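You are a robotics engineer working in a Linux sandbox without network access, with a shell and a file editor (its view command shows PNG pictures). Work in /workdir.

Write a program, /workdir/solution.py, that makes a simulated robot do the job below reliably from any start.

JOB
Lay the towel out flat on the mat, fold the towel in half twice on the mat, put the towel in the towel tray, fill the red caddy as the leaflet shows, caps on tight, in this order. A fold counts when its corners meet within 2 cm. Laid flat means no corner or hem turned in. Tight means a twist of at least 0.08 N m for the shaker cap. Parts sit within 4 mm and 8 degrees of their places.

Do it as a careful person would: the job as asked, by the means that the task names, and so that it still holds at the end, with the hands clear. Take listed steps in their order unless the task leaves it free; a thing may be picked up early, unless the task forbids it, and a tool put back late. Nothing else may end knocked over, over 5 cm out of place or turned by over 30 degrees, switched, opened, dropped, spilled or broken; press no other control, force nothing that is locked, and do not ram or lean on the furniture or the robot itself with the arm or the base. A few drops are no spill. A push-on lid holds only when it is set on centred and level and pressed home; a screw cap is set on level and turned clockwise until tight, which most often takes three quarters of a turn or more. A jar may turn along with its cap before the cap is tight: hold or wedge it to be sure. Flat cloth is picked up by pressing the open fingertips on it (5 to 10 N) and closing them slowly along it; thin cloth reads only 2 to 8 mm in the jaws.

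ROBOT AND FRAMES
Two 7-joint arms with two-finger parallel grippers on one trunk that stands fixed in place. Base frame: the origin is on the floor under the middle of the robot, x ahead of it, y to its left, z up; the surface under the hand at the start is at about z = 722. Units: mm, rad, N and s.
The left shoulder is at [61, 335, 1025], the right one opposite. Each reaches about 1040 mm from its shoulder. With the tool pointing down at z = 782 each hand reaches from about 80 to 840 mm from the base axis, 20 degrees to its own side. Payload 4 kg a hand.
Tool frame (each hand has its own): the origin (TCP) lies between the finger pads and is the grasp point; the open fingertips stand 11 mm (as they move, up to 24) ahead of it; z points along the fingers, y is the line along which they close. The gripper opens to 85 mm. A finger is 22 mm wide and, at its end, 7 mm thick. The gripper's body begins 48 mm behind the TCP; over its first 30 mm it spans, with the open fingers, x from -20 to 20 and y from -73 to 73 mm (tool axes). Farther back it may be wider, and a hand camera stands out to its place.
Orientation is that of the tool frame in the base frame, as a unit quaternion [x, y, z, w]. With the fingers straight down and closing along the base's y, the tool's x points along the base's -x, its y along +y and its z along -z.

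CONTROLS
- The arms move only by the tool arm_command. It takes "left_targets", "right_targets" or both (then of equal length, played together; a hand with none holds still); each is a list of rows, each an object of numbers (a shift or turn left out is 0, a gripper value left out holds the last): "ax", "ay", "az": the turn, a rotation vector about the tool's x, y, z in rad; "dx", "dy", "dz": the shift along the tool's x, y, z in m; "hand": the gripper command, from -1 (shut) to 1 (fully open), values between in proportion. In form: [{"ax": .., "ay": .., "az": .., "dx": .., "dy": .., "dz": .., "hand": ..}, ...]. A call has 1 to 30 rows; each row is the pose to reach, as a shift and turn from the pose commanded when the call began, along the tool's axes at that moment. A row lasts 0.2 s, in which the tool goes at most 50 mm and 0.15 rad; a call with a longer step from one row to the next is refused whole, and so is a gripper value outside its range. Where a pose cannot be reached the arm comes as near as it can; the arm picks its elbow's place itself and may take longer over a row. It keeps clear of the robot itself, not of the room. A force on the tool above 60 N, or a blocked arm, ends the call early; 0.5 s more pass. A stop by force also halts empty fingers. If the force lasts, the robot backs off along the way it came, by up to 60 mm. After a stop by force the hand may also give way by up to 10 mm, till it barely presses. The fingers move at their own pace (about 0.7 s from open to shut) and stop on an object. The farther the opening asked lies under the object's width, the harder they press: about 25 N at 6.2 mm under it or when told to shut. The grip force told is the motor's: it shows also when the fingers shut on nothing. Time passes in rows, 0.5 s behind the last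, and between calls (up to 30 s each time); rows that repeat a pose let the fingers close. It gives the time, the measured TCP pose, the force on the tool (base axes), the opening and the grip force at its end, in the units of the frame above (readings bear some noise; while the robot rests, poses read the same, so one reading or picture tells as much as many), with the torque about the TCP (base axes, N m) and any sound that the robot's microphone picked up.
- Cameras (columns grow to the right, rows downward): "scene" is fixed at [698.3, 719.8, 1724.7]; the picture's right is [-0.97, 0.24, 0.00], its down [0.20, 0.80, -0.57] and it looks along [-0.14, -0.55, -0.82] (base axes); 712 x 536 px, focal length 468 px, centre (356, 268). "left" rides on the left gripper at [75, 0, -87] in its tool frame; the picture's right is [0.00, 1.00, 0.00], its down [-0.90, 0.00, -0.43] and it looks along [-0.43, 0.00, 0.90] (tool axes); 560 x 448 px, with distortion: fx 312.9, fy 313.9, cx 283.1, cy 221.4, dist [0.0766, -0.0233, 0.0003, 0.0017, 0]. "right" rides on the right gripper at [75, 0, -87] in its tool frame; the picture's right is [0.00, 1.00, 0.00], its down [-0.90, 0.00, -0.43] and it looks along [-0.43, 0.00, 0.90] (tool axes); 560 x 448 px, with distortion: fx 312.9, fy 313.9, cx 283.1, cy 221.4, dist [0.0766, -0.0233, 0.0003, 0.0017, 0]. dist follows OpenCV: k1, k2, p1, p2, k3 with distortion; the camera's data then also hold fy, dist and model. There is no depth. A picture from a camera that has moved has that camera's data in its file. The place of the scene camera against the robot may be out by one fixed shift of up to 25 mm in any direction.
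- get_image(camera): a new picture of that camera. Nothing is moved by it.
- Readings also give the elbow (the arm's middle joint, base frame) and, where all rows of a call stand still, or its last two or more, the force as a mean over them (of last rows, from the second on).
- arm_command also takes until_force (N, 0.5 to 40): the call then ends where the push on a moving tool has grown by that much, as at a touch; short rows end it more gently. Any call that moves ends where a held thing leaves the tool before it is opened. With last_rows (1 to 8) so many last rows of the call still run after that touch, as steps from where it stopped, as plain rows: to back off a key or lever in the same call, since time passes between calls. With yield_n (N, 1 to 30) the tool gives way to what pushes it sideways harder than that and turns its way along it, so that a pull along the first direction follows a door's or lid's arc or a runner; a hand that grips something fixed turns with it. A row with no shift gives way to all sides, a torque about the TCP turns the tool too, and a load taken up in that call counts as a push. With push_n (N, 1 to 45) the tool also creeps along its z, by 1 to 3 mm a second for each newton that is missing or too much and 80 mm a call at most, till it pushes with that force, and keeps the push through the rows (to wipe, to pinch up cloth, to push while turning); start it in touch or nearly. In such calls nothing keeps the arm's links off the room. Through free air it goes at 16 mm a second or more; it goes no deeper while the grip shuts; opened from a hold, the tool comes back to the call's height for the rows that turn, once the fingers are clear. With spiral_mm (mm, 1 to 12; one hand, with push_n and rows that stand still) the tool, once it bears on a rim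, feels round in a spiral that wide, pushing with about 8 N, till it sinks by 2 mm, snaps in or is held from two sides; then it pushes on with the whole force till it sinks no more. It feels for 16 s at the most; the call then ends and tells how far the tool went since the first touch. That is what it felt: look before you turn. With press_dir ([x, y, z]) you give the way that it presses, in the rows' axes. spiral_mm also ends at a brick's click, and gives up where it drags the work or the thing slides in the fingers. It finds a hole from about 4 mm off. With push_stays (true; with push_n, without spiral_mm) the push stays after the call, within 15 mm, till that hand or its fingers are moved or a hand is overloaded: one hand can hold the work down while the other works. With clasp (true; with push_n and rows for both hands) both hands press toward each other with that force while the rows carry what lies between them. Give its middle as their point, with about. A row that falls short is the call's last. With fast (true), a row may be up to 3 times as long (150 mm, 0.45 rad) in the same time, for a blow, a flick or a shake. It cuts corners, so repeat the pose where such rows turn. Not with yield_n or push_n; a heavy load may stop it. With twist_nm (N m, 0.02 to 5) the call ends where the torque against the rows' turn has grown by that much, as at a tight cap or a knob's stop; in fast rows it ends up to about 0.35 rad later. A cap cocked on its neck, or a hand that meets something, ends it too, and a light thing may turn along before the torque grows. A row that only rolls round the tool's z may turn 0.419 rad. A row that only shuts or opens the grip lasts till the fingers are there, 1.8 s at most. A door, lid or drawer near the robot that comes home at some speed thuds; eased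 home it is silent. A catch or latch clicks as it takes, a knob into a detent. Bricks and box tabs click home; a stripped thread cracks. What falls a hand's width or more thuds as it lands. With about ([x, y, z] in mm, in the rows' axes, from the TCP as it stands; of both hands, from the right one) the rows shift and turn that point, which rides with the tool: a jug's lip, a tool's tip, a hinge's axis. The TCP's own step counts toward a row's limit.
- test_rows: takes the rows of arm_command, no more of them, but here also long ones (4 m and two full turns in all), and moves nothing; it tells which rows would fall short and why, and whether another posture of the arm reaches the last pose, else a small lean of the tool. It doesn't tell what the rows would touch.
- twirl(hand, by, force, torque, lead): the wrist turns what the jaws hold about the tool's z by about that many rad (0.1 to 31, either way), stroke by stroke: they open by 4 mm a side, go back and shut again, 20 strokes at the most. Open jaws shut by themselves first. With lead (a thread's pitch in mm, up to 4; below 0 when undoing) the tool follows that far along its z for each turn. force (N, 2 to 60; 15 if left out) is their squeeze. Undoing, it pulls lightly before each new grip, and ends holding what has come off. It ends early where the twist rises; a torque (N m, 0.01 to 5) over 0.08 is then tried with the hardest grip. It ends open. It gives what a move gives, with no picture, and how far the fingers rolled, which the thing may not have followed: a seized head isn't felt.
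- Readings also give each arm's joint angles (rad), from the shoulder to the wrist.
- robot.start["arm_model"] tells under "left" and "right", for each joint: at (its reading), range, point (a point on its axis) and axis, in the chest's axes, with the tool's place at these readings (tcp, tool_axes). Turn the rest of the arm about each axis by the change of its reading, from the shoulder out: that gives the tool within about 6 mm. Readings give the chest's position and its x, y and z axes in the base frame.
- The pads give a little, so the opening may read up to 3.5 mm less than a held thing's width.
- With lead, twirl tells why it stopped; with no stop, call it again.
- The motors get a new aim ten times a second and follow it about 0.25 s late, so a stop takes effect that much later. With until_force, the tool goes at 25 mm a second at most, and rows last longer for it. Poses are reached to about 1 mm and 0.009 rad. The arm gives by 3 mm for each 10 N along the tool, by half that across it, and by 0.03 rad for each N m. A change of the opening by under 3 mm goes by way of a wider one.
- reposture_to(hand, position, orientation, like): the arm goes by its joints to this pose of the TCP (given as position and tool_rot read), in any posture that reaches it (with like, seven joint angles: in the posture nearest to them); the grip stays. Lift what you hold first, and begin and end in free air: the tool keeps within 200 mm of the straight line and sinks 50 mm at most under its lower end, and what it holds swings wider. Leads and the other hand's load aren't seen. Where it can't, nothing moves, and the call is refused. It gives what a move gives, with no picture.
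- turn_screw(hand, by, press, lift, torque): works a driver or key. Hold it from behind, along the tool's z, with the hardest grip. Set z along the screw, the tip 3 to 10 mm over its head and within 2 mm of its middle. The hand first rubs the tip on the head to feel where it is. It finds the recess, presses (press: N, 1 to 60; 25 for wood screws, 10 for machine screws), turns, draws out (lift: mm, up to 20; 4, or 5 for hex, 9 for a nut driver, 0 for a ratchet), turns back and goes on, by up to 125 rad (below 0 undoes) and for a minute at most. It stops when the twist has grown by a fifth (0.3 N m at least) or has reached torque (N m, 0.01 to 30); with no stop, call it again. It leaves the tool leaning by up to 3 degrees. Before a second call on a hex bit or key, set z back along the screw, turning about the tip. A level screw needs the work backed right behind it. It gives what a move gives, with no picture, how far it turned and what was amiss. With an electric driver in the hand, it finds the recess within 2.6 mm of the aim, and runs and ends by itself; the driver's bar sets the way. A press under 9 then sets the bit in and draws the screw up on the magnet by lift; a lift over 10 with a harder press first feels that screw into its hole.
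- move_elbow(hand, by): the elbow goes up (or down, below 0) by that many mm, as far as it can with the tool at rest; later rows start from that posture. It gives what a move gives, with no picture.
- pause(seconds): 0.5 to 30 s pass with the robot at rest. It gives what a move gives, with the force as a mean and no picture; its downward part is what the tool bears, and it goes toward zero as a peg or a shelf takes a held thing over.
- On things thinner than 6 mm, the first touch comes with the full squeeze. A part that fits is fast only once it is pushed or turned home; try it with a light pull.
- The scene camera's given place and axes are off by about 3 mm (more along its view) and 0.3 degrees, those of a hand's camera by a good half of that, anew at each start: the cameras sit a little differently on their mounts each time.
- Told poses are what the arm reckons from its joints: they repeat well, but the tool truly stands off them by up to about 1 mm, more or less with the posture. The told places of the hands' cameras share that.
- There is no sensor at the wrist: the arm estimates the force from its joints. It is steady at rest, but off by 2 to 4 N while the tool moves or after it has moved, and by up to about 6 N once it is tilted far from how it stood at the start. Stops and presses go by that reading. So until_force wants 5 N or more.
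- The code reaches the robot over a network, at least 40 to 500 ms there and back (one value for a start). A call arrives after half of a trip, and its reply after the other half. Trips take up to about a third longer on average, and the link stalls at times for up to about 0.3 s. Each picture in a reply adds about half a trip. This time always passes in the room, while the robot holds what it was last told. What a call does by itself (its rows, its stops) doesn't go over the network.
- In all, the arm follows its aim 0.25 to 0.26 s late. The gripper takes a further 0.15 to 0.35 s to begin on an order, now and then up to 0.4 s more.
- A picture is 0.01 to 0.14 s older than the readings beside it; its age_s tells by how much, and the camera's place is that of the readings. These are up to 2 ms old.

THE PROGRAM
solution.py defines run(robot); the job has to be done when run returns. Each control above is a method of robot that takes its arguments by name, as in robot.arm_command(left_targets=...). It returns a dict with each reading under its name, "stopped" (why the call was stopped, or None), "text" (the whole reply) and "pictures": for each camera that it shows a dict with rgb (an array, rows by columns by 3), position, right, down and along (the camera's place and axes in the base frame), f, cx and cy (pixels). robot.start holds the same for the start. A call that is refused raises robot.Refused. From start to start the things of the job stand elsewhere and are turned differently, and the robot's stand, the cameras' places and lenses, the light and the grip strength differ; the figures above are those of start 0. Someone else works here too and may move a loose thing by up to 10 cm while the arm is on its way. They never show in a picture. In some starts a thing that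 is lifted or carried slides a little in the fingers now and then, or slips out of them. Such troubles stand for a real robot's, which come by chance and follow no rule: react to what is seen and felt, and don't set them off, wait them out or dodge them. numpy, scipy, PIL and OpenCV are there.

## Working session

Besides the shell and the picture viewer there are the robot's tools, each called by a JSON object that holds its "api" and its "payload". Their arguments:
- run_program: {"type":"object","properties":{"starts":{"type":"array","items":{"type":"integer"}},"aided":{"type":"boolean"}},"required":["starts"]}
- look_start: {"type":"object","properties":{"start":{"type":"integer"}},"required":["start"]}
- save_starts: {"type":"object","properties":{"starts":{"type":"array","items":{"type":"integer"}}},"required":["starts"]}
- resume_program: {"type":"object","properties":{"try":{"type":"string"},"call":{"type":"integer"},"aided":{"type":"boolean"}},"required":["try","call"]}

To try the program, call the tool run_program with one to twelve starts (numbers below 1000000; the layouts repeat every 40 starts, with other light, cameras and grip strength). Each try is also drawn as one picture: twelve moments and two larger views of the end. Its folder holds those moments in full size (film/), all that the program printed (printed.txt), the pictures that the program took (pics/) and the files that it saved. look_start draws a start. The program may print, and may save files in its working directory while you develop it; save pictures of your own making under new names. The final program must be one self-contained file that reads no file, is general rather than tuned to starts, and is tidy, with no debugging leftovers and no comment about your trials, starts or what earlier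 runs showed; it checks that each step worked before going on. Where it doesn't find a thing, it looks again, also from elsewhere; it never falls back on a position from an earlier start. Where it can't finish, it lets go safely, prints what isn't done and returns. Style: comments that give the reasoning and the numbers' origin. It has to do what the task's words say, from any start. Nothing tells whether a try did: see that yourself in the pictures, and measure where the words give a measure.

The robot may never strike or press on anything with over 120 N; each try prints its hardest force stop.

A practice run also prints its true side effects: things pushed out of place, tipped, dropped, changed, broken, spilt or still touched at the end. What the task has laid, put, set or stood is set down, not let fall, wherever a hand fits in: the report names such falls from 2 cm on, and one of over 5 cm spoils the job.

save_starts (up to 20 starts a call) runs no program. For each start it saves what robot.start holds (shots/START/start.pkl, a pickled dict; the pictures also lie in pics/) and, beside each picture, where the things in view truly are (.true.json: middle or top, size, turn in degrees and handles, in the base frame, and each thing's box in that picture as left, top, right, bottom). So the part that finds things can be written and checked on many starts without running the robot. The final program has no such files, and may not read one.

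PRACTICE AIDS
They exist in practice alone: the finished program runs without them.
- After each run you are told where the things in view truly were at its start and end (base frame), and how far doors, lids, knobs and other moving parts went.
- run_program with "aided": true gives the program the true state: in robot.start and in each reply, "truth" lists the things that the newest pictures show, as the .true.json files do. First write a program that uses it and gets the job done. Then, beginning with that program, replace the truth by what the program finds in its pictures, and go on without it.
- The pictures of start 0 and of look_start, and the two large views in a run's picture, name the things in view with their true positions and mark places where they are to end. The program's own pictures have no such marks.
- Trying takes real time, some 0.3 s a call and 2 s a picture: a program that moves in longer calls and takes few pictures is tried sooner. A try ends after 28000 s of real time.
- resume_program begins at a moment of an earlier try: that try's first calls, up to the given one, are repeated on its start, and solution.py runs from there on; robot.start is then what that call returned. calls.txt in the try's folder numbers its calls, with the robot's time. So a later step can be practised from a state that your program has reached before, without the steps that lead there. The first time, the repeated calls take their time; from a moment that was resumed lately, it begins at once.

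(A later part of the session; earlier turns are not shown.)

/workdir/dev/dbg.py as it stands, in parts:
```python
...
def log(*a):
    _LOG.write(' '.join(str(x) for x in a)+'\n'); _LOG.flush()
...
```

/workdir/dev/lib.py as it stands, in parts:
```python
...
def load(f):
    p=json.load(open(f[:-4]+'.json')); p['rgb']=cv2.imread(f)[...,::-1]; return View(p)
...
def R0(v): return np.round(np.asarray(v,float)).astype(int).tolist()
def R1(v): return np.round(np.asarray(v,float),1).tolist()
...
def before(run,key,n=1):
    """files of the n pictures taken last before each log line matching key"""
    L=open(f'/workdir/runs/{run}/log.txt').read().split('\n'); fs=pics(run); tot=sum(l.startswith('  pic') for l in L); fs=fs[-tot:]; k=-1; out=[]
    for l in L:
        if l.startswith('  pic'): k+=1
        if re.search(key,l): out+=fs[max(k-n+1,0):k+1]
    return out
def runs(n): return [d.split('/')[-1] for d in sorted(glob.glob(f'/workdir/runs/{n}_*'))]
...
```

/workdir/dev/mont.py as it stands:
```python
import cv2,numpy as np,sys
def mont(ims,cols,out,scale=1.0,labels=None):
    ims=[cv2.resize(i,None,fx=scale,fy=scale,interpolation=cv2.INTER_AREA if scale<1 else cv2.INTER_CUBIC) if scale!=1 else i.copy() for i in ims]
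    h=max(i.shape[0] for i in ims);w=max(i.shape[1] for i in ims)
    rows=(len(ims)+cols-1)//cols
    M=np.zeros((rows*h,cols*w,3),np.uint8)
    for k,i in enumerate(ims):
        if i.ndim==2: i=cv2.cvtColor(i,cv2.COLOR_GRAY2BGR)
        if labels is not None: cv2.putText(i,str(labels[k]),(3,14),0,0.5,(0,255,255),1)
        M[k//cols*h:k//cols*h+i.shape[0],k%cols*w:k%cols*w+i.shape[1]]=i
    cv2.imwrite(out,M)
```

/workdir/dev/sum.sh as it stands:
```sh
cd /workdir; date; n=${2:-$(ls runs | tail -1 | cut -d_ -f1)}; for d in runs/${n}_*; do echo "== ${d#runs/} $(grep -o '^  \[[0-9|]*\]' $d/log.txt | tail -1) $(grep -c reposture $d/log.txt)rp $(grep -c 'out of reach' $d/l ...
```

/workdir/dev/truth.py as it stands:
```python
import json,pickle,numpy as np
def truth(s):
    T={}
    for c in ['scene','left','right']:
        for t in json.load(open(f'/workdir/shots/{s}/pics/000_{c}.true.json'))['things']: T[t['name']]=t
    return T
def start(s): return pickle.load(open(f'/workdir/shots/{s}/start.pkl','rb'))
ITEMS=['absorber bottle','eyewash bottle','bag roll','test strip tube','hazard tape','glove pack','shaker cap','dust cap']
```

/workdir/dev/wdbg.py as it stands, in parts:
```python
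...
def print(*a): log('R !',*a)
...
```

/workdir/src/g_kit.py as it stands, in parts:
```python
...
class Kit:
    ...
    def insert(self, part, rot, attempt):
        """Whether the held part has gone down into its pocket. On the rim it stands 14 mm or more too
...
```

```bash
cd /workdir; sed -n 420,600p src/d_towel.py; cat src/z_run.py
```

```text
    def change_to_edge(self, width):
        """Held by its diagonal, the towel hangs as two triangles. Their tips are drawn out on the
        mat, and the right hand changes to the one that shares a short edge with the left hand's corner."""
        arms = self.arms
        y, x = self.lane - 20.0, max(self.mat[0] - 200.0, 380.0)

        def held(x, left, right):
            return {h: (vec(x, y + SIDE[h] * width / 2, z), inward(h, 0.5)) for h, z in zip(HANDS, (left, right))}
        self.sweep([held(x + 250.0, 1000.0, 1000.0)], 45.0)
        self.sweep([held(x + 215.0, 945.0, 945.0), held(x + 60.0, 850.0, 830.0), held(x, 840.0, 795.0)], 30.0)
        arms.grip("right", 50.0)
        self.rise(["right"], 130.0)
        # In a 295 x 395 mm towel that corner lies 177 mm along the diagonal and 236 mm off it.
        expected = vec(x + 160.0, y + width / 2 - 165.0)
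        arms.travel({"right": arms.look_pose("right", at(expected, MAT_Z), 300.0, 0.5)}, {"right": FULL_OPEN})
        outline = Outline(arms.look("right"), expected)
        tips = [i for i in outline.tips() if norm(outline.points[i] - expected) < 110.0]
        if not tips:
            raise Setback("the towel's third corner isn't in view")
        index = max(tips, key=lambda i: outline.points[i] @ vec(0.85, 0.5))
        along = fit_line(outline.stretch(index, 10.0, 70.0))[1]
        self.pinch({"right": self.corner_grasp("right", outline.points[index], along, left_of(along))}, {"right": along})
        arms.move("right", (arms.pos("right") + arms.pos("left")) / 2 + vec(40.0, -70.0, 60.0))

    # Laying it flat.

    def draw_flat(self, way, width, first=False):
        """Hangs the towel by the held edge and draws it over the mat along `way`: the held edge leads, and
        the drag straightens the rest. At the first pass the left hand has its corner by the very tip,
        taken in the air, and only lets go."""
        arms = self.arms
        hang, across, yaw = (TOWEL[0], LEFT, 0.0) if way[0] else (TOWEL[1], -AHEAD, -np.pi / 2)
        # Behind each other, the near hand leans to pass under the far arm.
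        aloft = {"left": vec(0.3, 0.0 if way[0] else -0.5), "right": vec(0.3 if way[0] else 0.0, 0.0)}
        pinched, drag = (["right"], 0.0) if first else (HANDS, 60.0)
        end = self.place + LEFT * 20.0 * first + way * (hang / 2 - CORNER_INSET)
        # Where the towel is hung: clear of the trunk, and within both arms' reach.
        hung = (np.clip(end[0] - way[0] * 400.0, 380.0, 620.0) - end[0]) * way[0] if way[0] else -hang / 2

        def held(along, z, width, leans=None):
            return {h: self.holding(h, at(end + way * along + across * SIDE[h] * width / 2, MAT_Z + z), yaw,
                                    leans[h] if leans else aloft[h] * (z > 100.0 or not way[0]),
                                    heading(yaw) if h in pinched and z < 100.0 else None) for h in HANDS}
        self.sweep([held(hung, 0.63 * hang, width - 12.0), held(hung, hang + 35.0, width - 4.0)], 45.0)
        # A taut edge lets the towel hang without pleats.
        arms.move_both(held(hung, hang + 35.0, 262.0 if first else width + 35.0), step=4.0, until_force=6.0)
        width = norm(self.tip("left") - self.tip("right")) - 5.0
        leans = {h: yaw_and_lean(rot)[1] for h, (_, rot) in held(0.0, 3.0, width + 60.0).items()}
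        start = -hang - (60.0 if way[0] else 40.0)
        self.sweep([held(start, hang + 5.0, width)], 30.0)
        # The hem first brushes the mat, which turns it back. Coming down steeply it would curl under.
        self.sweep([held(start + 8.0, hang - 12.0, width), held(start + 50.0, hang - 38.0, width),
                    held(start + 110.0, hang - 115.0, width),
                    held(-drag - 70.0, 55.0, width, leans), held(-drag, 26.0, width, leans)], 30.0)
        # Landing inward lays the tips that stick out of the pinches outward.
        self.sweep([held(-drag, 13.0, width - 10.0, leans), held(-drag, 3.0, width - 24.0, leans)], 8.0)
        if first:
            arms.grip("left", 50.0)
        self.unpinch({h: across * SIDE[h] for h in pinched}, 15.0)
        if drag:    # the pressed fingertips draw out what has turned under at the held edge
            arms.play({h: arms.line(h, arms.pos(h) + at(way * drag, 0.0), step=20.0) for h in HANDS}, push_n=5.0)
        self.rise(HANDS, 110.0)

    def take_edge(self, outline, way):
        """Pinches both corners of the edge that faces `way`. Of a long edge, the left hand takes the near one."""
        right, left = sorted(outline.side(way, outline.points[outline.marks]), key=lambda p: p @ (LEFT - AHEAD))
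        if norm(left - right) < TOWEL[1] - 40.0:    # any nearer, and the hands would meet
            raise Setback("the towel's edge is turned in too far")
        along = unit(left - right)
        inside = left_of(along) * -np.sign(left_of(along) @ way)
        self.pinch({"right": self.corner_grasp("right", right, along, inside),
                    "left": self.corner_grasp("left", left, -along, inside)}, {"right": along, "left": -along})
        self.rise(HANDS, 120.0)

    def lay_flat(self):
        """From the hanging heap to a flat towel; returns its outline."""
        self.change_to_edge(self.find_diagonal())
        self.draw_flat(AHEAD, 194.0, first=True)    # the short edge less what the two grips have gathered
        return self.smooth()

    def smooth(self):
        """Further passes till the towel is flat. What hangs free comes out clean, so each pass holds an edge
        that is clean already. A corner that hanging hasn't freed is caught in itself, and is taken in hand."""
        end, before, crosswise = 1.0, {1.0: 0.0, -1.0: 0.0}, False
        for passes_left in range(6, -1, -1):
            outline = self.survey(self.place, 480.0)
            (lengths, widths), flaws = outline.size(), {e: outline.flaw(AHEAD * e) for e in (1.0, -1.0)}
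            if min(lengths) > TOWEL[0] - 9.0 and max(abs(w - TOWEL[1]) for w in widths) < 9.0 and max(flaws.values()) < 7.0:
                return outline
            narrow = min(widths) < TOWEL[1] - 30.0 or outline.area < 0.8 * np.prod(TOWEL)
            if not passes_left or (narrow and crosswise) or lengths[1] < TOWEL[0] - 30.0:
                raise Setback("the towel doesn't lie flat")
            # The twist in the left hand's first grip often leaves the whole left edge turned over.
            crosswise = narrow
            if not crosswise:
                caught = flaws[-end] > 7.0 and abs(flaws[-end] - before[-end]) < 4.0
                end, before = -end if caught else min(flaws, key=lambda e: flaws[e] + 6.0 * (e == end)), flaws
            way = -LEFT if crosswise else AHEAD * end
            self.take_edge(outline, way)
            self.draw_flat(way, norm(self.tip("left") - self.tip("right")) - 2.0)

    # Folding.

    def fold_first(self, flat, x):
        """Each hand pinches the middle of a long side, and the fold line rises as a ridge. Lifted, the two
        halves hang side by side, and their corners meet by themselves. The towel's middle ends at this x.
        Returns the outline."""
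        ends = {h: np.mean(flat.side(LEFT * SIDE[h]), 0) - AHEAD * 2.3 for h in HANDS}
        out = {h: unit(ends[h] - ends[OTHER[h]]) for h in HANDS}
        self.pinch({h: self.pinching(h, ends[h] - out[h] * 14.0, angle_of(out[h])) for h in HANDS})
        leans = [yaw_and_lean(self.arms.pose(h)[1])[1] for h in HANDS]
        middle = vec(x, self.lane - 5.0)
        hang = (TOWEL[0] - PINCH_OPENING) / 2 + 2.5     # a pinch gathers half its opening of each half
        self.lay_down(middle + AHEAD * (hang - 100.0), AHEAD, hang, lambda z: leans, 4.0)
        self.release(AHEAD, 44.0)
        return self.survey(middle, 380.0)

    def pinch_both_layers(self, once):
        """Raises the second fold line as a ridge. Pinched off its middle, the outer layer may arch over flat
        and hold the jaws 11 mm apart, where the inner one would drop out; the ridge is then spread again."""
        for shift in (0.0, 2.0, -2.0):
            ends = {h: np.mean(once.side(-AHEAD * SIDE[h]), 0) + LEFT * shift for h in HANDS}
            out = {h: unit(ends[h] - ends[OTHER[h]]) for h in HANDS}
            # The hands splay to keep clear of each other.
            self.pinch({h: self.pinching(h, ends[h] - out[h] * 22.0, angle_of(out[h]), -0.18) for h in HANDS},
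                       opening=62.0, push=9.0)
            if self.arms.width("left") < 8.5:   # at the far end the layers are joined
                return
            self.unpinch({h: np.zeros(2) for h in HANDS}, 0.0)
            self.rise(HANDS, 90.0)
            once = self.survey(once.middle, 380.0)
        raise Setback("the fingers don't get both layers")

    def fold_second(self, once):
        """The same crosswise, with one hand behind the other. The fold ends facing the tray.
        Returns the outline."""
        self.pinch_both_layers(once)
        way, end = -LEFT, vec(once.middle[0], self.lane)

        def leans(z):   # far back at the end: the flatter the ridge lies, the less the layers are out of step
            return vec(0.25, 0.2 if z > 50.0 else 0.8), vec(-0.14, 0.35 if z > 50.0 else 0.7)
        station = self.lay_down(end, way, 121.0, leans, 6.0)
        # The lower fingers slide out from under the ridge.
        path = [station(end + way * on, z) for on, z in ((2, 8), (5, 11), (8, 14), (20, 17), (34, 21), (48, 26), (60, 43))]
        self.arms.play({h: [poses[h] for poses in path] for h in HANDS}, {h: (9.0, 18.0, 27.0) for h in HANDS})
        self.rise(HANDS, 80.0)
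        return self.survey(end - way * 45.0, 330.0)

    # Into the tray.

    def stow(self, folded, tray):
        """Draws the towel by its fold, where all layers are joined, over the tray's rim like a sledge. It
        stays nearly level all the way, so its layers hardly slide. Returns its outline in the tray."""
        way, band = -left_of(heading(tray[1])), 26.0
        # The tray is 75 mm longer than the folded towel, so its far part does where the near one crowds the trunk.
        centre = tray[0] + left_of(way) * np.clip(450.0 - tray[0][0], 0.0, 18.0)
        leans = (vec(0.2, -0.6), vec(-0.15, 0.0))
        self.scoop_edge(*folded.side(-LEFT), (np.pi, 0.0), leans, band, 14.0, 8.0, 8.0)
        station = self.edge_carrier(way, lambda z: leans)
        # The rim stands 105 mm before the middle and 24 mm high; the fingertips pass 26 mm above it.
        self.sweep([station(self.between_tips() + way * 25.0, 25.0, 0.3), station(centre - way * 190.0, 35.0),
                    station(centre - way * 135.0, 50.0), station(centre - way * 80.0, 50.0),
                    station(centre + way * 5.0, 42.0), station(centre + way * (80.0 - band), 12.0)], 20.0)
        self.release(way, 30.0)
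        return self.survey(centre, 330.0, "right", TRAY_FLOOR + 4.0)


class Job:
    """The steps in their order, each checked before the next."""

    def __init__(self, arms):
        self.arms = arms
        self.mat = self.locate_mat()
        self.towel, self.kit = Towel(arms, self.mat), Kit(arms, self.mat)
        self.tray = None        # its middle and the heading of its long side
        self.near = self.mat + (150.0, 130.0)   # where to look for the towel first
        self.room_made = False
        self.stowed = False

    def locate_mat(self):
        arms, views = self.arms, []
        for x in (420.0, 720.0, 570.0):
            arms.travel({h: arms.look_pose(h, vec(x, y, MAT_Z), 540.0, 0.0) for h, y in zip(HANDS, (330.0, -170.0))})
            views += [arms.look(h) for h in HANDS]
            mat = find_mat(views) if len(views) > 2 else None
            if mat is not None:
                return mat
        raise Setback("the mat isn't in view")

    def locate_tray(self):
        """The tray stands on the mat's right. It is looked for anew each time, since it may be moved."""
        arms = self.arms
        near = self.tray[0] if self.tray else self.mat + (-90.0, -395.0)
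        for shift, distance in (((0.0, 0.0), 520.0), ((60.0, -60.0), 600.0), ((-40.0, 30.0), 600.0)):
            arms.travel({"right": arms.look_pose("right", at(near + shift, TRAY_TOP), distance, 0.0, 135.0),
                         "left": self.towel.park("left")}, {h: FULL_OPEN for h in HANDS})
            tray = find_tray(arms.look("right"), near + shift + (30.0, -20.0))
            if tray:
                self.tray = tray
                return
        raise Setback("the towel tray isn't in view")

    def in_tray(self, points, more=0.0):
        return np.all(np.abs((points - self.tray[0]) @ turn(UP * self.tray[1])[:2, :2]) < TRAY_SIZE / 2 + more, -1)

    def lift_towel(self):
        """Takes the towel up from wherever it lies, once the parts are out of its way. Where it hides or
        touches a part, it is first moved to the near end of the lane."""
        towel, kit = self.towel, self.kit
        for attempts_left in (2, 1, 0):
            outline = towel.find(self.near)
            if not self.room_made:
                self.room_made = kit.clear(outline) or not attempts_left
                outline = towel.find(outline.middle)
            rim = rim_of(*self.tray, count=30).reshape(-1, 2)
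            towel.lift_heap(outline, np.vstack([kit.obstacles(), np.c_[rim, np.full(len(rim), TRAY_TOP)]]),
                            TRAY_FLOOR if self.in_tray(outline.middle) else MAT_Z)
            self.near = towel.place
            if self.room_made:
                return
            towel.let_go()
            self.arms.travel({"right": towel.park("right")})
            kit.scan()

    def fold_and_stow(self, slack):
        """One go from the towel as it lies to the towel in the tray. The limits on the corners' mismatch
        grow by `slack` mm."""
        towel = self.towel
        fold_x = max(self.tray[0][0], 520.0)    # in front of the tray, but not so near that the hands crowd the trunk
        self.lift_towel()
        once = towel.fold_first(towel.lay_flat(), fold_x)
        if once.mismatch(AHEAD, 199.0, 296.0) > FIRST_LIMIT + slack:
            raise Setback("the corners of the first fold don't meet")
        twice = towel.fold_second(once)
        if twice.mismatch(-LEFT, 148.0, 200.0) > SECOND_LIMIT + slack:
            raise Setback("the corners of the second fold don't meet")
        self.locate_tray()
        self.near = self.tray[0]
        stowed = towel.stow(twice, self.tray)
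        self.locate_tray()
        if not self.in_tray(stowed.points).all():
            raise Setback("the towel isn't wholly in the tray")
        if stowed.mismatch(-left_of(heading(self.tray[1])), 148.0, 200.0) > TRAY_LIMIT + slack:
            raise Setback("the towel's layers have shifted on the way into the tray")

    def do_towel(self):
        """Cloth doesn't always fall the same way, so a go that ends badly is begun again."""
        for go in range(GOES):
            try:
                self.fold_and_stow(max(0.0, 2.0 * (go - 5)))
                self.stowed = True
                return
            except Setback as setback:
                print(setback)
            self.free_hands()

    def free_hands(self):
        """Whatever a hand holds is set down, and both hands go up and aside."""
        for step in (self.kit.recover, self.towel.let_go, self.towel.let_go):
            try:
                if step != self.kit.recover or self.kit.held:
                    step()
            except Setback as setback:
                print(setback)

    def work(self):
        self.locate_tray()
        self.arms.travel({"right": self.towel.park("right")})
        self.kit.scan()
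        if not self.kit.calibrate():
            self.kit.scan()
            self.kit.calibrate()
        self.do_towel()
        self.arms.travel({"right": self.towel.park("right")})
        self.kit.fill()

    def undone(self):
        return ["the towel isn't folded in its tray"] * (not self.stowed) + self.kit.undone()


FIRST_LIMIT, SECOND_LIMIT, TRAY_LIMIT, GOES = 10.0, 18.0, 18.0, 10


def run(robot):
    try:
        job = Job(Arms(robot))
    except Setback as setback:
        print("Nothing is done:", setback)
        return
    try:
        job.work()
    except Setback as setback:
        print(setback)
    job.free_hands()
    print("Not done: " + "; ".join(job.undone()) if job.undone() else "The job is done.")
```

```bash
cd /workdir; cat dev/mw.sh dev/w2.py dev/mk.sh dev/tdbg.py dev/ksum.sh dev/lz.sh dev/cte.py dev/lib.py dev/e53.py
```

```text
cd /workdir; a=$1; shift; { cat src/*.py dev/dbg.py; echo "AIDED=$a"; cat dev/wdbg.py "$@"; } > solution.py; python3 -m py_compile solution.py && echo built
def _do_towel(self):
    while _time.time()-_T0<BUDGET:
        try: self.fold_and_stow(0.0); self.stowed=True; log('R STOWED @%d'%(_time.time()-_T0))
        except Setback as s: print(s); self.free_hands()
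Job.do_towel=_do_towel
FIRST_LIMIT, SECOND_LIMIT, TRAY_LIMIT = 14.0, 30.0, 40.0
def snap(A,w):
    A.picture('left'); C=own()[ORDER]; t=(Cloth(A).tip('left')); log('R',w,str(R0((C-t)[:,:2].T)).replace(', ',','),'top',round(TRUTH['towel']['top_z']-t[2]),[A.width(h) for h in HANDS])
_pi=Towel.pinch
def _pinch(self,poses,*a,**k):
    _pi(self,poses,*a,**k)
    if k.get('push')==9.0: snap(self.arms,'shut')
Towel.pinch=_pinch
_ld=Towel.lay_down
def _ldw(self,end,way,*a):
    r=_ld(self,end,way,*a)
    if way[1]: snap(self.arms,'down')
    return r
Towel.lay_down=_ldw
if NOKIT: Kit.fill=lambda self: None
cd /workdir; cat src/[a-y]_*.py dev/dbg.py "$@" > solution.py; python3 -m py_compile solution.py && echo built
import traceback,json
trace(Towel,'lift_heap','find_diagonal','change_to_edge','draw_flat','take_edge','scoop','pinch_both_layers','shed','put_down','lay_down')
trace(Kit,'set_aside','calibrate')
def own(): return np.array(TRUTH['towel']['own_corners'])
def state():
    C=own(); d=sorted(norm(C[i]-C[j]) for i in range(4) for j in range(i)); e=sorted(norm((C[i]-C[j])[:2]) for i in range(4) for j in range(i))
    return 'd3',R0(d),'d2',R0([e[1],e[-1]]),TRUTH['towel']['lies_open'],round(TRUTH['towel']['top_z']-722)
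ORDER=[0,1,2,3]
def stack():
    C=own(); d=max(norm(a-b) for a in C for b in C)
    if d>200:
        right=sorted(np.argsort(C[:,1])[:2],key=lambda i:-C[i,2]); left=[min((j for j in range(4) if j not in right),key=lambda j:abs(norm(FLAT[0][j]-FLAT[0][i])-295)) for i in right]
        far=[FLAT[0][i][0]>FLAT[0][:,0].mean() for i in right]
        if far[0]: right=right[::-1]; left=left[::-1]
        ORDER[:]=[right[0],right[1],left[1],left[0]]
        return ['pairs',R0((C[left[1]]-C[left[0]])[:2]),R0((C[right[1]]-C[right[0]])[:2])]
    C=C[ORDER]; return [round(d),str(R0(C[:,:2]-C[:,:2].mean(0))).replace(', ',','),'dz',R0(np.ptp(C[:,2])),'top',round(TRUTH['towel']['top_z']-722)]
FLAT=[None]
_sv=Towel.survey
def _survey(self,centre,distance,*a,**k):
    o=_sv(self,centre,distance,*a,**k)
    if distance==480.0: FLAT[0]=own()
    if distance==480.0: log('R flat',R0(np.ravel(o.size())),R0([o.flaw(AHEAD),o.flaw(-AHEAD)]),round(o.area/120000,3),*state()[4:],'err',R0([np.linalg.norm(o.quad-c[:2],axis=1).min() for c in own()]))
    else: log('R seen',int(distance),R0(np.ravel(o.size())),*(stack() if distance<400 and FLAT[0] is not None else state()))
    DUMP.append(dict(n=_N[0],distance=distance,points=o.points.tolist(),own=own().tolist(),order=[int(i) for i in ORDER],top=TRUTH['towel']['top_z'])); json.dump(DUMP,open('outl.json','w'))
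    return o
DUMP=[]
Towel.survey=_survey
_mm=Outline.mismatch
def _mis(self,way,depth,width):
    r=_mm(self,way,depth,width); log('R mis',round(r),R0([depth,width])); return r
Outline.mismatch=_mis
_pl=Towel.scoop
def _plw(self,hand,*a,**k):
    _pl(self,hand,*a,**k); log('R w',hand,self.arms.width(hand))
Towel.scoop=_plw
def setup(robot):
    A=Arms(robot); views=[]
    for x in (420,720):
        A.travel({'left':A.look_pose('left',vec(x,330,MAT_Z),540,0.0),'right':A.look_pose('right',vec(x,-170,MAT_Z),540,0.0)})
        views+=[A.look(h) for h in HANDS]
    mat=find_mat(views); T=Towel(A,mat); K=Kit(A,mat)
    K.caddy=find_caddy(views)
    near=mat+vec(-90,-395); A.travel({'right':A.look_pose('right',at(near,TRAY_TOP),520,0.0,135.0)}); tray=find_tray(A.look('right'),near+(30,-20))
    log('R tray',tray and (R0(tray[0]-near),round(tray[1],2)))
    A.travel({'right':T.park('right')})
    if K.caddy is None: K.scan()
    if K.caddy is not None: K.calibrate()
    return A,T,K,Outline(views[2],z=735.0).middle,(near,0.0)
def run(robot):
    try: body(robot)
    except Exception: log('R EXC',traceback.format_exc()[-300:].replace('\n','|'))
def resumed(robot):
    s=dict(robot.start); s.update(robot.pause(seconds=0.5)); s['pictures']={}
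    for h in HANDS+('scene',):
        r=robot.get_image(camera=h); s['pictures'][h]=r['pictures'][h]
        for t in r.get('truth') or []: TRUTH[t['name']]=t
    robot.start=s; A=Arms(robot); return A,Towel(A,vec(*TRUTH['mat']['top'][:2]))
def variant():
    k=int(open('/workdir/dev/counter.txt').read()); open('/workdir/dev/counter.txt','w').write(str(k+1)); return k
cd /workdir; bash dev/sum.sh "${2:-^R}" $1 ${3:-130} | sed 's/^R //; s/^in //; s/the //g' | awk '/^==/{printf "\n%s\n",$0;next}{printf "%s| ",$0}'
cd /workdir; date +%H:%M; d=$(ls runs | tail -1); echo $d; grep '^R' runs/$d/log.txt | sed 's/^R //' | cut -c1-200
python3 - "$d" <<'P'
import sys;sys.path.insert(0,'dev')
from lib import *
ims=[cv2.resize(cv2.imread(f)[170:330,183:383],None,fx=2.2,fy=2.2,interpolation=cv2.INTER_CUBIC) for f in before(sys.argv[1],'^R (shut|hang|down)',1)]
ims+=[cv2.resize(cv2.imread(f),(440,352)) for f in before(sys.argv[1],'^R (seen)',1)]
mont(ims,min(len(ims),4) if len(ims)!=5 else 5,'dev/a.png',0.8)
P
import sys;sys.path.insert(0,'dev')
from lib import *
ims=[]
for r in runs(sys.argv[1]):
    L=open(f'runs/{r}/log.txt').read().split('\n'); fs=pics(r); tot=sum(l.startswith('  pic') for l in L); fs=fs[-tot:]; k=-1; rnd=0; on=False
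    for i,l in enumerate(L):
        if l.startswith('> lift_heap'): rnd+=1
        if l.startswith('> change_to_edge'): on=True
        if l.startswith('  pic'):
            k+=1
            if on:
                on=False; v=load(fs[k]); im=bgr(v); m=re.search(r'T (\[\[.*\]\])',l)
                if m:
                    for p in v.project(np.array(eval(m.group(1)),float)): dot(im,p,(0,0,255),7)
                nxt=[x for x in L[i:i+60] if x.startswith('F flat') or x.startswith('R !')][:1]
                pin=[x for x in L[i:i+6] if 'push_n' in x]
                if pin:
                    g=re.search(r'r (\[.*?\])>(\[.*?\]) w([\d.]+)',pin[0]); dot(im,v.project(at(eval(g.group(2)),723)[None])[0],(255,0,0),5); w=g.group(3)
                else: w=''
                im=cv2.resize(im[:330,60:500],None,fx=0.62,fy=0.62); cv2.putText(im,'%s r%d w%s %s'%(r[9:],rnd,w,nxt[0].split(']')[2].split()[0] if nxt and 'flat [' in nxt[0] else 'X'),(2,14),0,0.5,(0,0,255),2); ims.append(im)
mont(ims,7,'dev/a.png',1.0)
import sys,glob,json,os,re;sys.path.insert(0,'/workdir/dev')
exec(''.join(open(f).read() for f in sorted(glob.glob('/workdir/src/[a-y]_*.py'))))
from truth import truth,start,ITEMS
from mont import mont
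def pics(run): return [f for f in sorted(glob.glob(f'/workdir/runs/{run}/pics/*.png')) if not os.path.basename(f).startswith('000')]
def load(f):
    p=json.load(open(f[:-4]+'.json')); p['rgb']=cv2.imread(f)[...,::-1]; return View(p)
def bgr(v): return np.ascontiguousarray(v.rgb[...,::-1].astype(np.uint8))
def dot(im,p,c=(0,0,255),r=4): cv2.circle(im,(int(round(p[0])),int(round(p[1]))),r,c,1)
def R0(v): return np.round(np.asarray(v,float)).astype(int).tolist()
def R1(v): return np.round(np.asarray(v,float),1).tolist()
def logpics(run):
    """[(file, truth corners or None, previous log line)]"""
    L=open(f'/workdir/runs/{run}/log.txt').read().split('\n'); fs=pics(run); out=[]
    for i,l in enumerate(L):
        if l.startswith('  pic'):
            m=re.search(r'T (\[\[.*\]\])',l); out.append([None,np.array(eval(m.group(1)),float) if m else None,L[i-1]])
    for o,f in zip(out,fs[-len(out):]): o[0]=f
    return out
def dataset(n='019'):
    out={}
    for d in sorted(glob.glob(f'/workdir/runs/{n}_*')):
        run=d.split('/')[-1]; M=json.load(open(d+'/meta.json')); fs=pics(run)[-len(M['meta']):]
        out[int(run.split('start')[1])]=([dict(m,file=f) for m,f in zip(M['meta'],fs)],M['truth'])
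    return out
def before(run,key,n=1):
    """files of the n pictures taken last before each log line matching key"""
    L=open(f'/workdir/runs/{run}/log.txt').read().split('\n'); fs=pics(run); tot=sum(l.startswith('  pic') for l in L); fs=fs[-tot:]; k=-1; out=[]
    for l in L:
        if l.startswith('  pic'): k+=1
        if re.search(key,l): out+=fs[max(k-n+1,0):k+1]
    return out
def runs(n): return [d.split('/')[-1] for d in sorted(glob.glob(f'/workdir/runs/{n}_*'))]
PAL=np.array([(0,0,0),(255,255,255),(0,0,255),(0,128,255),(0,255,255),(0,200,0),(180,180,0),(255,60,0),(200,0,150)],np.uint8)
def snap(A,w,cam='left'):
    A.picture(cam); C=own()[ORDER]; t=(Cloth(A).tip('left')); log('R',w,str(R0(C-t)).replace(', ',','),'top',round(TRUTH['towel']['top_z']-t[2]),[A.width(h) for h in HANDS])
def begin(robot):
    A,T=resumed(robot); t=robot.start['time']
    run='073_start11' if abs(T.mat[0]-650)<9 else '108_start55' if t<300 else '108_start43'
    ORDER[:]=[d for d in json.load(open('/workdir/runs/%s/outl.json'%run)) if d['distance']==380][-1]['order']; FLAT[0]=own()
    return A,T,Outline(A.look('left'))
_sw=Towel.sweep; _K=[0]
def _sweep(self,*a,**k):
    _K[0]+=1
    _sw(self,*a,**k)
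    if _K[0] in (1,4): snap(self.arms,{1:'hang',4:'down'}[_K[0]])
Towel.sweep=_sweep
_pi=Towel.pinch; _J=[0]
def _pinch(self,poses,**k):
    if not _J[0] and MISS: poses={h:(p+vec(0,MISS,0),r) for h,(p,r) in poses.items()}
    _J[0]+=1; _pi(self,poses,**k); snap(self.arms,'shut')
Towel.pinch=_pinch
def body(robot):
    A,T,o=begin(robot); log('R variant',MISS)
    o=T.fold_second(o); o.mismatch(-LEFT,148.0,200.0)
    o=T.stow(o,(T.mat+(-90,-395),0.0)); o.mismatch(-LEFT,148.0,200.0)
```

```bash
cd /workdir; python3 dev/cte.py 121; cat dev/dbg.py dev/wdbg.py | head -150
```

```text
import time as _time
_play=Arms.play
_T0=_time.time()
_LOG=open('log.txt','w')
TRUTH={}
def log(*a):
    _LOG.write(' '.join(str(x) for x in a)+'\n'); _LOG.flush()
def R0(v): return np.round(np.asarray(v,float)).astype(int).tolist()
def R1(v): return np.round(np.asarray(v,float),1).tolist()
_N=[0]
def _dplay(self,paths,grips=None,**o):
    ok=_play(self,paths,grips,**o)
    s=' '.join('%s %s>%s w%.1f F%s'%(h[0],R0(p[-1][0]),R0(self.last[h+'_position']),self.width(h),R0(self.last[h+'_contact_force'])) for h,p in paths.items())
    ex=[l for l in self.last['text'].split('\n') if ':' not in l[:30] or 'sound' in l or 'heard' in l or 'stopped' in l]
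    ex=[l.replace('approached as far as the arm can','')[:200] for l in ex if 'joints allow' not in l]
    log('  [%.0f|%.0f] n%d'%(self.last['time'],_time.time()-_T0,max(len(p) for p in paths.values())),s.replace(', ',','),o or '',ex or '')
    return ok
Arms.play=_dplay
def _dpic(self,camera):
    r=self.robot.get_image(camera=camera)
    for t in r.get('truth') or []: TRUTH[t['name']]=t
    t=truth_of(r,'towel'); _N[0]+=1
    log('  pic',_N[0],camera,*(['T',str(R0(t['own_corners'])).replace(', ',','),t['lies_open'],t['top_z']] if t and _TOWEL[0] else []))
    return r['pictures'][camera]
_TOWEL=[True]
Arms.picture=_dpic
_rep=Arms.reposture
def _drep(self,hand,pos,rot):
    q=self.last[hand+'_joint angles']; ok=_rep(self,hand,pos,rot); log('  reposture',hand,R0(pos),q,'>',self.last[hand+'_joint angles'],ok); return ok
Arms.reposture=_drep
def truth_of(rep,name):
    for t in rep.get('truth') or []:
        if t['name']==name: return t
def _short(r):
    if isinstance(r,np.ndarray): return R1(r) if r.size<13 else 'array%s'%(r.shape,)
    if isinstance(r,float): return round(r,2)
    if isinstance(r,(list,tuple)): return [_short(x) for x in r][:8]
    if isinstance(r,dict): return {k:_short(v) for k,v in r.items()}
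    if isinstance(r,(bool,int,str,np.bool_,type(None))): return r
    return getattr(r,'name',type(r).__name__)
def trace(cls,*names):
    for n in names:
        def mk(f,n):
            def g(self,*a,**k):
                log('>',n,*[_short(x) for x in a if not callable(x)])
                r=f(self,*a,**k); log('<',n,_short(r)); return r
            return g
        setattr(cls,n,mk(getattr(cls,n),n))
import json,traceback,re
_TOWEL[0]=True
def print(*a): log('R !',*a)
trace(Kit,'sight','calibrate','look_at_caddy','lower','set_aside','scan','recover','screw','clear')
trace(Towel,'lift_heap','find_diagonal','change_to_edge','draw_flat','take_edge','scoop','pinch_both_layers','shed','put_down','lay_down','stow')
def true_local(name):
    c=TRUTH['spill kit caddy']; t=TRUTH.get(name)
    if t is None: return None
    u=heading(np.radians(c['yaw'])); d=vec(*t['centre'][:2])-c['centre'][:2]; P={p.name:p for p in PARTS}[name]
    pl=PLACES[BOTTLE_OF.get(P,P)]
    return R0([d@u-pl[0],d@left_of(u)-pl[1],t['foot_top_z'][0]-c['centre'][2]+16-(70 if P in BOTTLE_OF else 5),t['tilt']])
_scan=Kit.scan
def _scanw(self):
    _scan(self)
    bad={p.name[:5]:(round(norm(c[:2]-TRUTH[p.name]['centre'][:2])) if p.name in TRUTH else -1,round(r[2,2]),TRUTH.get(p.name,{}).get('tilt')) for p,(c,r) in self.loose.items()}
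    bad={k:v for k,v in bad.items() if not 0<=v[0]<8 or v[1]!=1 or v[2]>9}
    if bad or len(self.loose)!=8-len(self.filled): log('K scan',len(self.loose),'of',8-len(self.filled),bad or '')
if AIDED: Kit.scan=_scanw
_W=[]
def _wrap_way(n):
    f=getattr(Kit,n)
    def g(self,part,rot,attempt):
        r=f(self,part,rot,attempt); log('K way',part.name[:4],r,round(self.above(self.seat(part)[0]))); return r
    setattr(Kit,n,g)
for _n in ('insert','set_on'): _wrap_way(_n)
_lk=Part.likeness; _L=[0]
def _lkw(self,*a):
    r=_lk(self,*a); _L[0]=round(100*float(r.max())); return r
Part.likeness=_lkw
_seated=Kit.seated
def _seatedw(self,part):
    r=_seated(self,part); log('K in',part.name[:4],AIDED and true_local(part.name),_L[0],'' if r else 'NO'); return r
Kit.seated=_seatedw
_ft=Kit.feel_top
def _ftw(self,cap,*a):
    r=_ft(self,cap,*a); rel=''
    if AIDED: self.arms.picture('left'); rel=(TRUTH[cap.name]['yaw']-TRUTH[BOTTLE_OF[cap].name]['yaw'])%360
    log('K top',cap.name[:4],round(r,1),rel,self.arms.heard[:30]); return r
Kit.feel_top=_ftw
def own(): return np.array(TRUTH['towel']['own_corners'])
ORDER=[0,1,2,3]; FLAT=[None]; DUMP=[]
def stack():
    C=own(); d=max(norm(a-b) for a in C for b in C)
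    if d>200:
        right=sorted(np.argsort(C[:,1])[:2],key=lambda i:-C[i,2]); left=[min((j for j in range(4) if j not in right),key=lambda j:abs(norm(FLAT[0][j]-FLAT[0][i])-295)) for i in right]
        far=[FLAT[0][i][0]>FLAT[0][:,0].mean() for i in right]
        if far[0]: right=right[::-1]; left=left[::-1]
        ORDER[:]=[right[0],right[1],left[1],left[0]]
        return ['pairs',R0((C[left[1]]-C[left[0]])[:2]),R0((C[right[1]]-C[right[0]])[:2])]
    C=C[ORDER]; return ['S%d'%round(d),R0(C[1:,:2]-C[0,:2]),'dz',R0(np.ptp(C[:,2]))]
_sv=Towel.survey
def _survey(self,centre,distance,*a,**k):
    o=_sv(self,centre,distance,*a,**k)
    if distance==480.0:
        log('F flat',R0(np.ravel(o.size())),R0([o.flaw(AHEAD),o.flaw(-AHEAD)]),round(o.area/120000,3),*([TRUTH['towel']['lies_open'],round(TRUTH['towel']['top_z']-722),'err',R0([np.linalg.norm(o.quad-c[:2],axis=1).min() for c in own()])] if AIDED else []))
        if AIDED: FLAT[0]=own()
    elif distance<400 and AIDED and FLAT[0] is not None: _S[:]=stack()
    if AIDED: DUMP.append(dict(n=_N[0],distance=distance,points=o.points.tolist(),own=own().tolist(),order=[int(i) for i in ORDER],top=TRUTH['towel']['top_z'])); json.dump(DUMP,open('outl.json','w'))
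    return o
_S=[]
Towel.survey=_survey
_mm=Outline.mismatch
def _mis(self,way,depth,width):
    r=_mm(self,way,depth,width); log('R m%d'%round(r),*_S); return r
Outline.mismatch=_mis
_lf=Towel.lay_flat
def _lfw(self):
    o=_lf(self); log('R FLAT @%d'%(_time.time()-_T0)); return o
Towel.lay_flat=_lfw
_run=run
def run(robot):
    for t in robot.start.get('truth') or []: TRUTH[t['name']]=t
    try: _run(robot)
    except Exception: log('R EXC',traceback.format_exc()[-400:].replace('\n','|'))
```

View /workdir/dev/a.png

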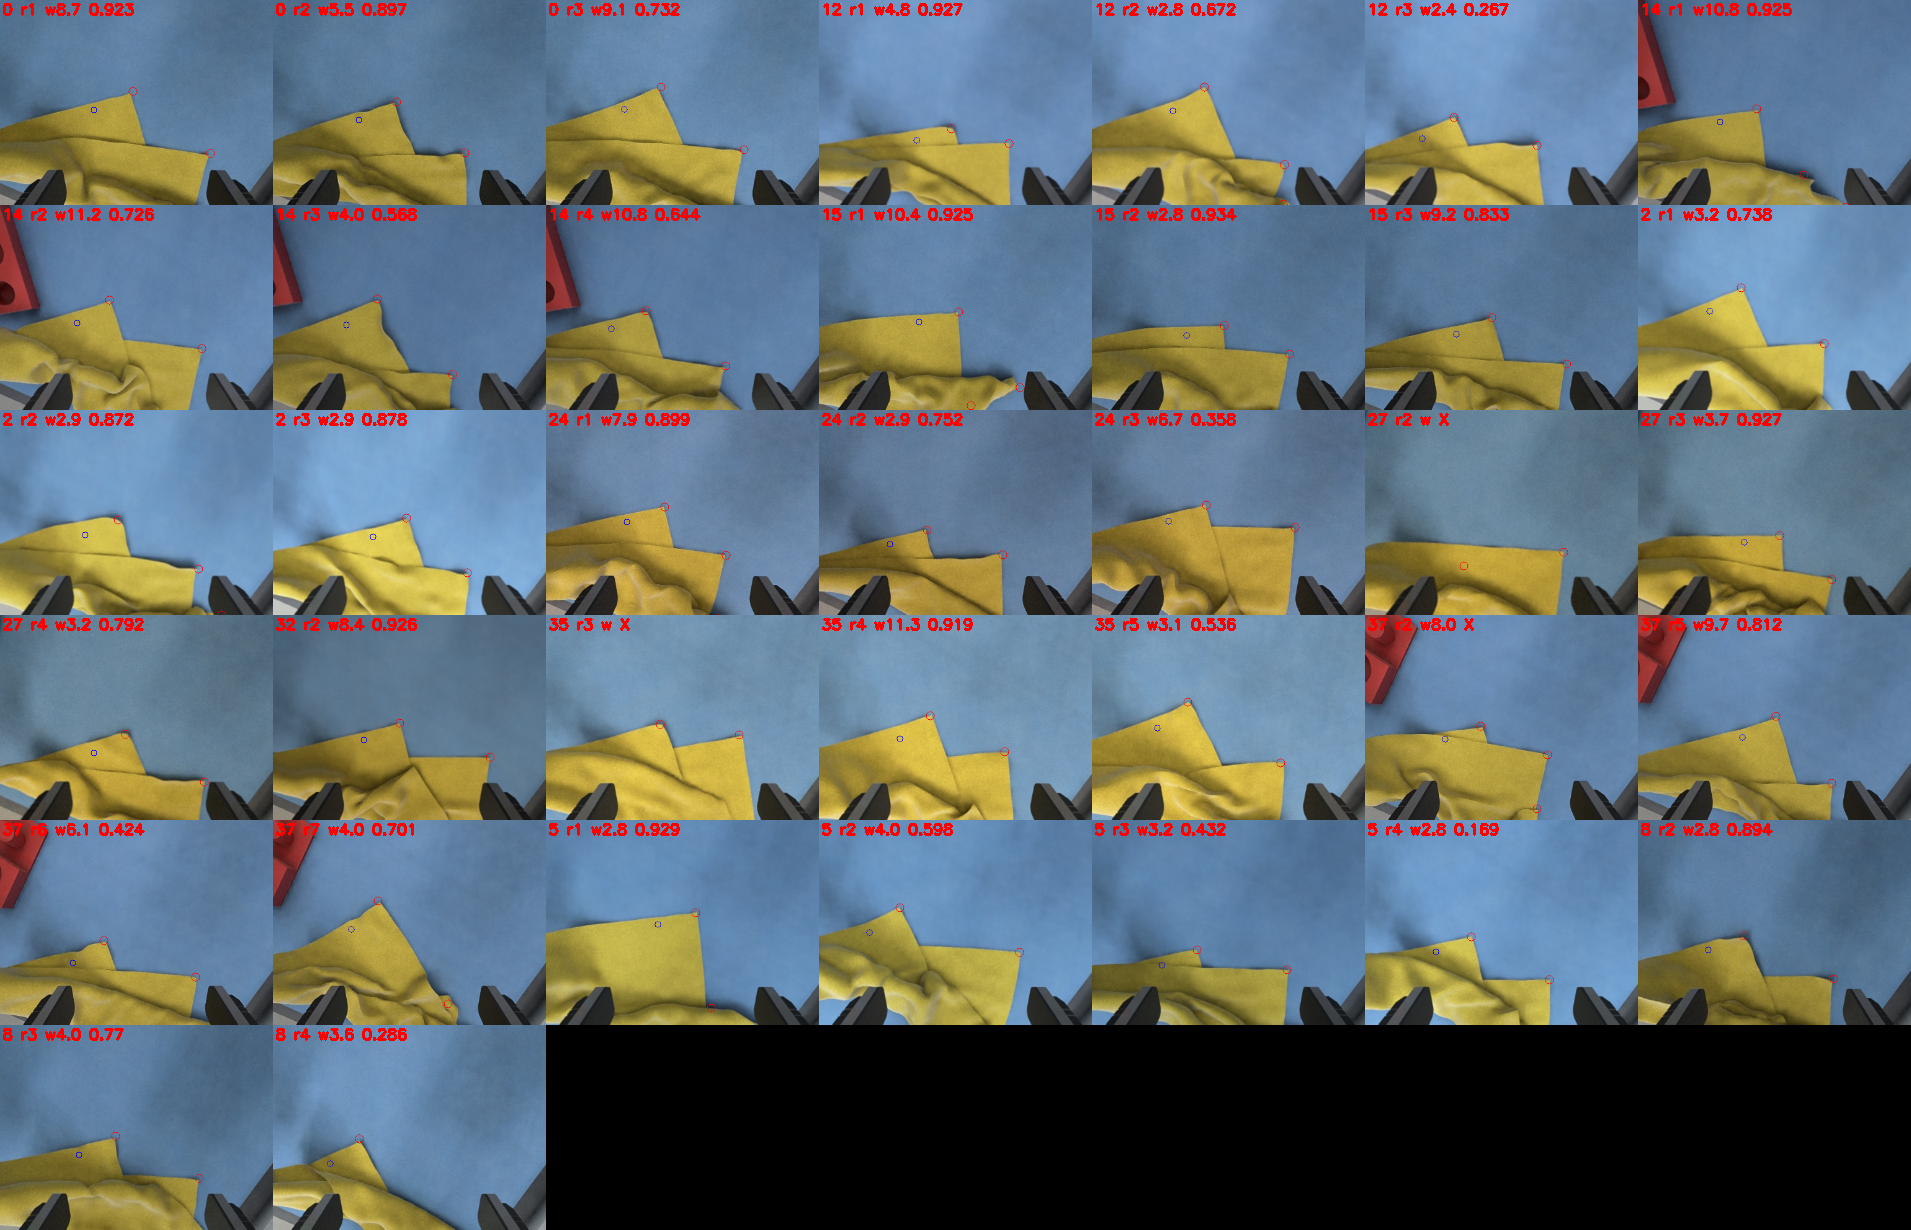

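```bash
cd /workdir; cat dev/e51.py; bash dev/ksum.sh 121 '^R (shut|down|m[0-9]|FLAT)' 200
```

```text
def fold_second(self,once):
    ends={h:np.mean(once.side(-AHEAD*SIDE[h]),0)+LEFT*SHIFT for h in HANDS}
    out={h:unit(ends[h]-ends[OTHER[h]]) for h in HANDS}
    self.gather({h:self.pinching(h,ends[h]-out[h]*22.0,angle_of(out[h]),-0.18) for h in HANDS})
    way,end=-LEFT,vec(once.middle[0],self.lane+ENDY)
    def leans(z): return vec(0.25,0.2 if z>50.0 else LN),vec(-0.14,0.35 if z>50.0 else LF)
    hang=HANG; centre,station,first=self.between_tips(),self.edge_carrier(way,leans),end-way*(hang+DRAG)
    self.sweep([station(centre,50.0,0.0),station(centre,hang+35.0,0.0)],30.0)
    self.sweep([station((centre+first)/2,hang+40.0,0.5),station(first,hang+22.0)],30.0)
    self.sweep([station(first+way*5.0,hang+12.0),station(first+way*85.0,hang-35.0),station(end-way*(45+LOW),45.0),station(end-way*(20+LOW),LAST+10.0)],25.0)
    self.sweep([station(end-way*(10+LOW),LAST+4.0),station(end-way*LOW,LAST),station(end,LAST)],8.0)
    log('R lean',[np.round(yaw_and_lean(self.arms.pose(h)[1])[1],2).tolist() for h in HANDS],R0(self.tip('left')),R0(self.arms.force('left')))
    path=[station(end+way*on,LAST+z) for on,z in ((2,2),(5,5),(8,8),(20,11),(34,15),(48,20),(60,37))]
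    self.arms.play({h:[poses[h] for poses in path] for h in HANDS},{h:(9.0,18.0,27.0) for h in HANDS})
    self.rise(HANDS,80.0)
    return self.survey(end-way*45.0,330.0)
Towel.fold_second=fold_second
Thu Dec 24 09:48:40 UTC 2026| 
== 121_start0   [815|1697] 0rp 0oor
FLAT @1270| 
== 121_start12   [767|1636] 0rp 0oor
FLAT @694| m4 pairs [6,0] [6,-2]| shut [[-22,-18,-22,-28],[-114,-116,123,119]] top 28 [4.0,3.6]| down [[-34,-26,-17,-28],[92,112,127,115]] top 21 [4.0,3.6]| m29 S42 [[7,24],[15,39],[5,26]] dz 3| m32 S30 [[13,19],[17,24],[7,7]] dz 4| 
== 121_start14   [861|1840] 0rp 0oor
FLAT @618| m14 pairs [9,22] [-32,20]| FLAT @1768| m25 pairs [10,-22] [40,-15]| 
== 121_start15   [902|2054] 0rp 0oor
FLAT @433| m22 pairs [1,3] [-13,2]| FLAT @1178| m3 pairs [6,-5] [6,-5]| shut [[-25,-23,-19,-25],[-113,-116,117,120]] top 29 [4.4,4.4]| down [[-22,-20,-16,-23],[110,120,121,121]] top 17 [4.4,4.0]| m11 S12 [[2,10],[6,10],[-1,10]] dz 6| m17 S12 [[5,11],[7,9],[-1,7]] dz 6| FLAT @1793| m6 pairs [8,5] [4,4]| shut [[-19,-15,-23,-29],[-121,-118,119,112]] top 28 [4.0,3.6]| down [[-24,-17,-18,-22],[115,123,126,118]] top 21 [4.0,3.6]| m13 S13 [[7,9],[6,12],[1,3]] dz 4| m13 S18 [[7,14],[7,16],[2,5]] dz 4| 
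== 121_start2   [777|1669] 1rp 2oor
FLAT @853| m4 pairs [11,5] [1,6]| shut [[-19,-19,-7,-15],[-117,-114,126,115]] top 23 [4.0,3.6]| down [[-18,-5,13,-2],[116,129,135,116]] top 19 [3.6,3.2]| m35 S37 [[13,13],[32,19],[17,-1]] dz 5| 
== 121_start24   [748|1648] 0rp 0oor
FLAT @434| m1 pairs [5,-3] [1,0]| shut [[-19,-20,-20,-26],[-117,-118,114,116]] top 28 [4.8,4.3]| down [[-25,-20,-19,-25],[105,122,119,117]] top 20 [4.3,4.3]| m10 S18 [[5,17],[6,14],[0,11]] dz 3| m25 S34 [[5,16],[6,15],[-16,-11]] dz 2| FLAT @1188| m23 pairs [9,-15] [108,17]| 
== 121_start27   [743|1602] 0rp 0oor
FLAT @914| m5 pairs [3,-3] [6,-13]| shut [[-17,-12,-14,-24],[-111,-124,128,116]] top 25 [9.2,4.4]| shut [[-19,-13,-23,-29],[-96,-118,111,101]] top 25 [4.4,3.7]| down [[-20,-27,-21,-26],[97,119,120,116]] top 23 [3.9,3.7]| m11 S22 [[-6,21],[0,22],[-6,18]] dz 3| m10 S22 [[5,18],[13,18],[11,15]] dz 6| 
== 121_start32   [798|1863] 1rp 0oor
FLAT @818| m4 pairs [5,-1] [5,-1]| shut [[-19,-15,-21,-26],[-116,-118,120,120]] top 27 [4.0,4.4]| down [[-27,-20,-19,-26],[102,119,121,118]] top 20 [4.0,4.0]| m12 S20 [[6,17],[8,18],[1,15]] dz 2| m15 S17 [[7,15],[7,15],[0,7]] dz 5| 
== 121_start35   [903|1760] 0rp 0oor

== 121_start37   [743|1539] 0rp 0oor

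== 121_start5   [765|1765] 0rp 0oor
FLAT @461| m5 pairs [6,-5] [3,-7]| shut [[-13,-9,-20,-26],[-121,-131,115,119]] top 24 [4.4,4.4]| down [[-37,-26,-11,-18],[98,132,123,122]] top 19 [4.4,4.0]| m37 S36 [[11,33],[26,24],[19,23]] dz 5| 
== 121_start8   [745|1779] 0rp 0oor
FLAT @566| m9 pairs [8,7] [2,9]| shut [[-16,-14,-18,-25],[-122,-115,126,117]] top 26 [4.8,4.0]| down [[-20,-12,-6,-19],[114,121,136,118]] top 27 [4.4,4.0]| m32 S26 [[7,7],[14,22],[1,5]] dz 0| 
```

```bash
cd /workdir; python3 - <<'P'
import sys;sys.path.insert(0,'dev')
from lib import *
ims=[]
for r in runs('121'):
    if not os.path.exists(f'runs/{r}/outl.json'): continue
    for d in json.load(open(f'runs/{r}/outl.json')):
        if d['distance']==330:
            C=np.array(d['own'])[d['order']]; P=np.array(d['points'])
            print(r[9:],d['n'],'y-from-fold',R0(C[:,1]-P[:,1].min()),'x',R0(C[:,0]-P[:,0].max()),'z',R1(C[:,2]-722),'top',round(d['top']-722,1),'size',R0(np.ptp(P,axis=0)))
    L=open(f'runs/{r}/log.txt').read()
    fs=before(r,r'^R m\d+ S',1)
    for f in fs:
        if 'left' in f:
            im=cv2.imread(f)[20:270,130:430].copy(); im=cv2.resize(im,None,fx=1.6,fy=1.6,interpolation=cv2.INTER_CUBIC); cv2.putText(im,r[9:],(2,14),0,0.5,(0,0,255),2); ims.append(im)
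mont(ims,4,'dev/a.png',1.0)
P
```

```text
12 58 y-from-fold [120, 144, 159, 146] x [-216, -209, -201, -211] z [3.0, 1.0, 4.0, 4.0] top 31.0 size [213, 168]
12 61 y-from-fold [157, 176, 181, 164] x [-207, -194, -190, -200] z [4.0, 4.0, 8.0, 7.0] top 28.0 size [216, 181]
15 78 y-from-fold [138, 148, 148, 148] x [-201, -199, -195, -202] z [1.0, 2.0, 3.0, 7.0] top 26.0 size [205, 151]
15 81 y-from-fold [145, 156, 154, 152] x [-198, -193, -191, -199] z [3.0, 4.0, 6.0, 9.0] top 32.0 size [214, 157]
15 101 y-from-fold [143, 152, 155, 146] x [-201, -194, -195, -200] z [1.0, 1.0, 2.0, 5.0] top 27.0 size [205, 156]
15 103 y-from-fold [135, 149, 151, 140] x [-203, -196, -196, -201] z [3.0, 3.0, 5.0, 7.0] top 27.0 size [203, 158]
2 51 y-from-fold [143, 156, 162, 142] x [-216, -203, -184, -199] z [1.0, 6.0, 5.0, 5.0] top 26.0 size [221, 164]
24 34 y-from-fold [136, 153, 150, 147] x [-202, -197, -196, -202] z [1.0, 1.0, 3.0, 4.0] top 24.0 size [203, 154]
24 36 y-from-fold [145, 161, 160, 134] x [-196, -191, -190, -212] z [3.0, 4.0, 5.0, 3.0] top 27.0 size [211, 163]
27 81 y-from-fold [131, 152, 153, 149] x [-198, -204, -198, -204] z [1.0, 1.0, 3.0, 4.0] top 28.0 size [209, 155]
27 83 y-from-fold [133, 151, 151, 148] x [-210, -205, -197, -199] z [4.0, 3.0, 5.0, 9.0] top 19.0 size [209, 152]
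32 64 y-from-fold [134, 151, 152, 149] x [-205, -199, -197, -204] z [1.0, 1.0, 2.0, 3.0] top 22.0 size [205, 157]
32 67 y-from-fold [160, 175, 175, 167] x [-200, -193, -193, -200] z [3.0, 3.0, 5.0, 8.0] top 26.0 size [212, 175]
5 37 y-from-fold [128, 161, 152, 151] x [-221, -210, -195, -202] z [6.0, 1.0, 3.0, 4.0] top 23.0 size [222, 167]
8 43 y-from-fold [143, 150, 165, 148] x [-198, -191, -184, -197] z [1.0, 1.0, 1.0, 1.0] top 34.0 size [207, 165]
```

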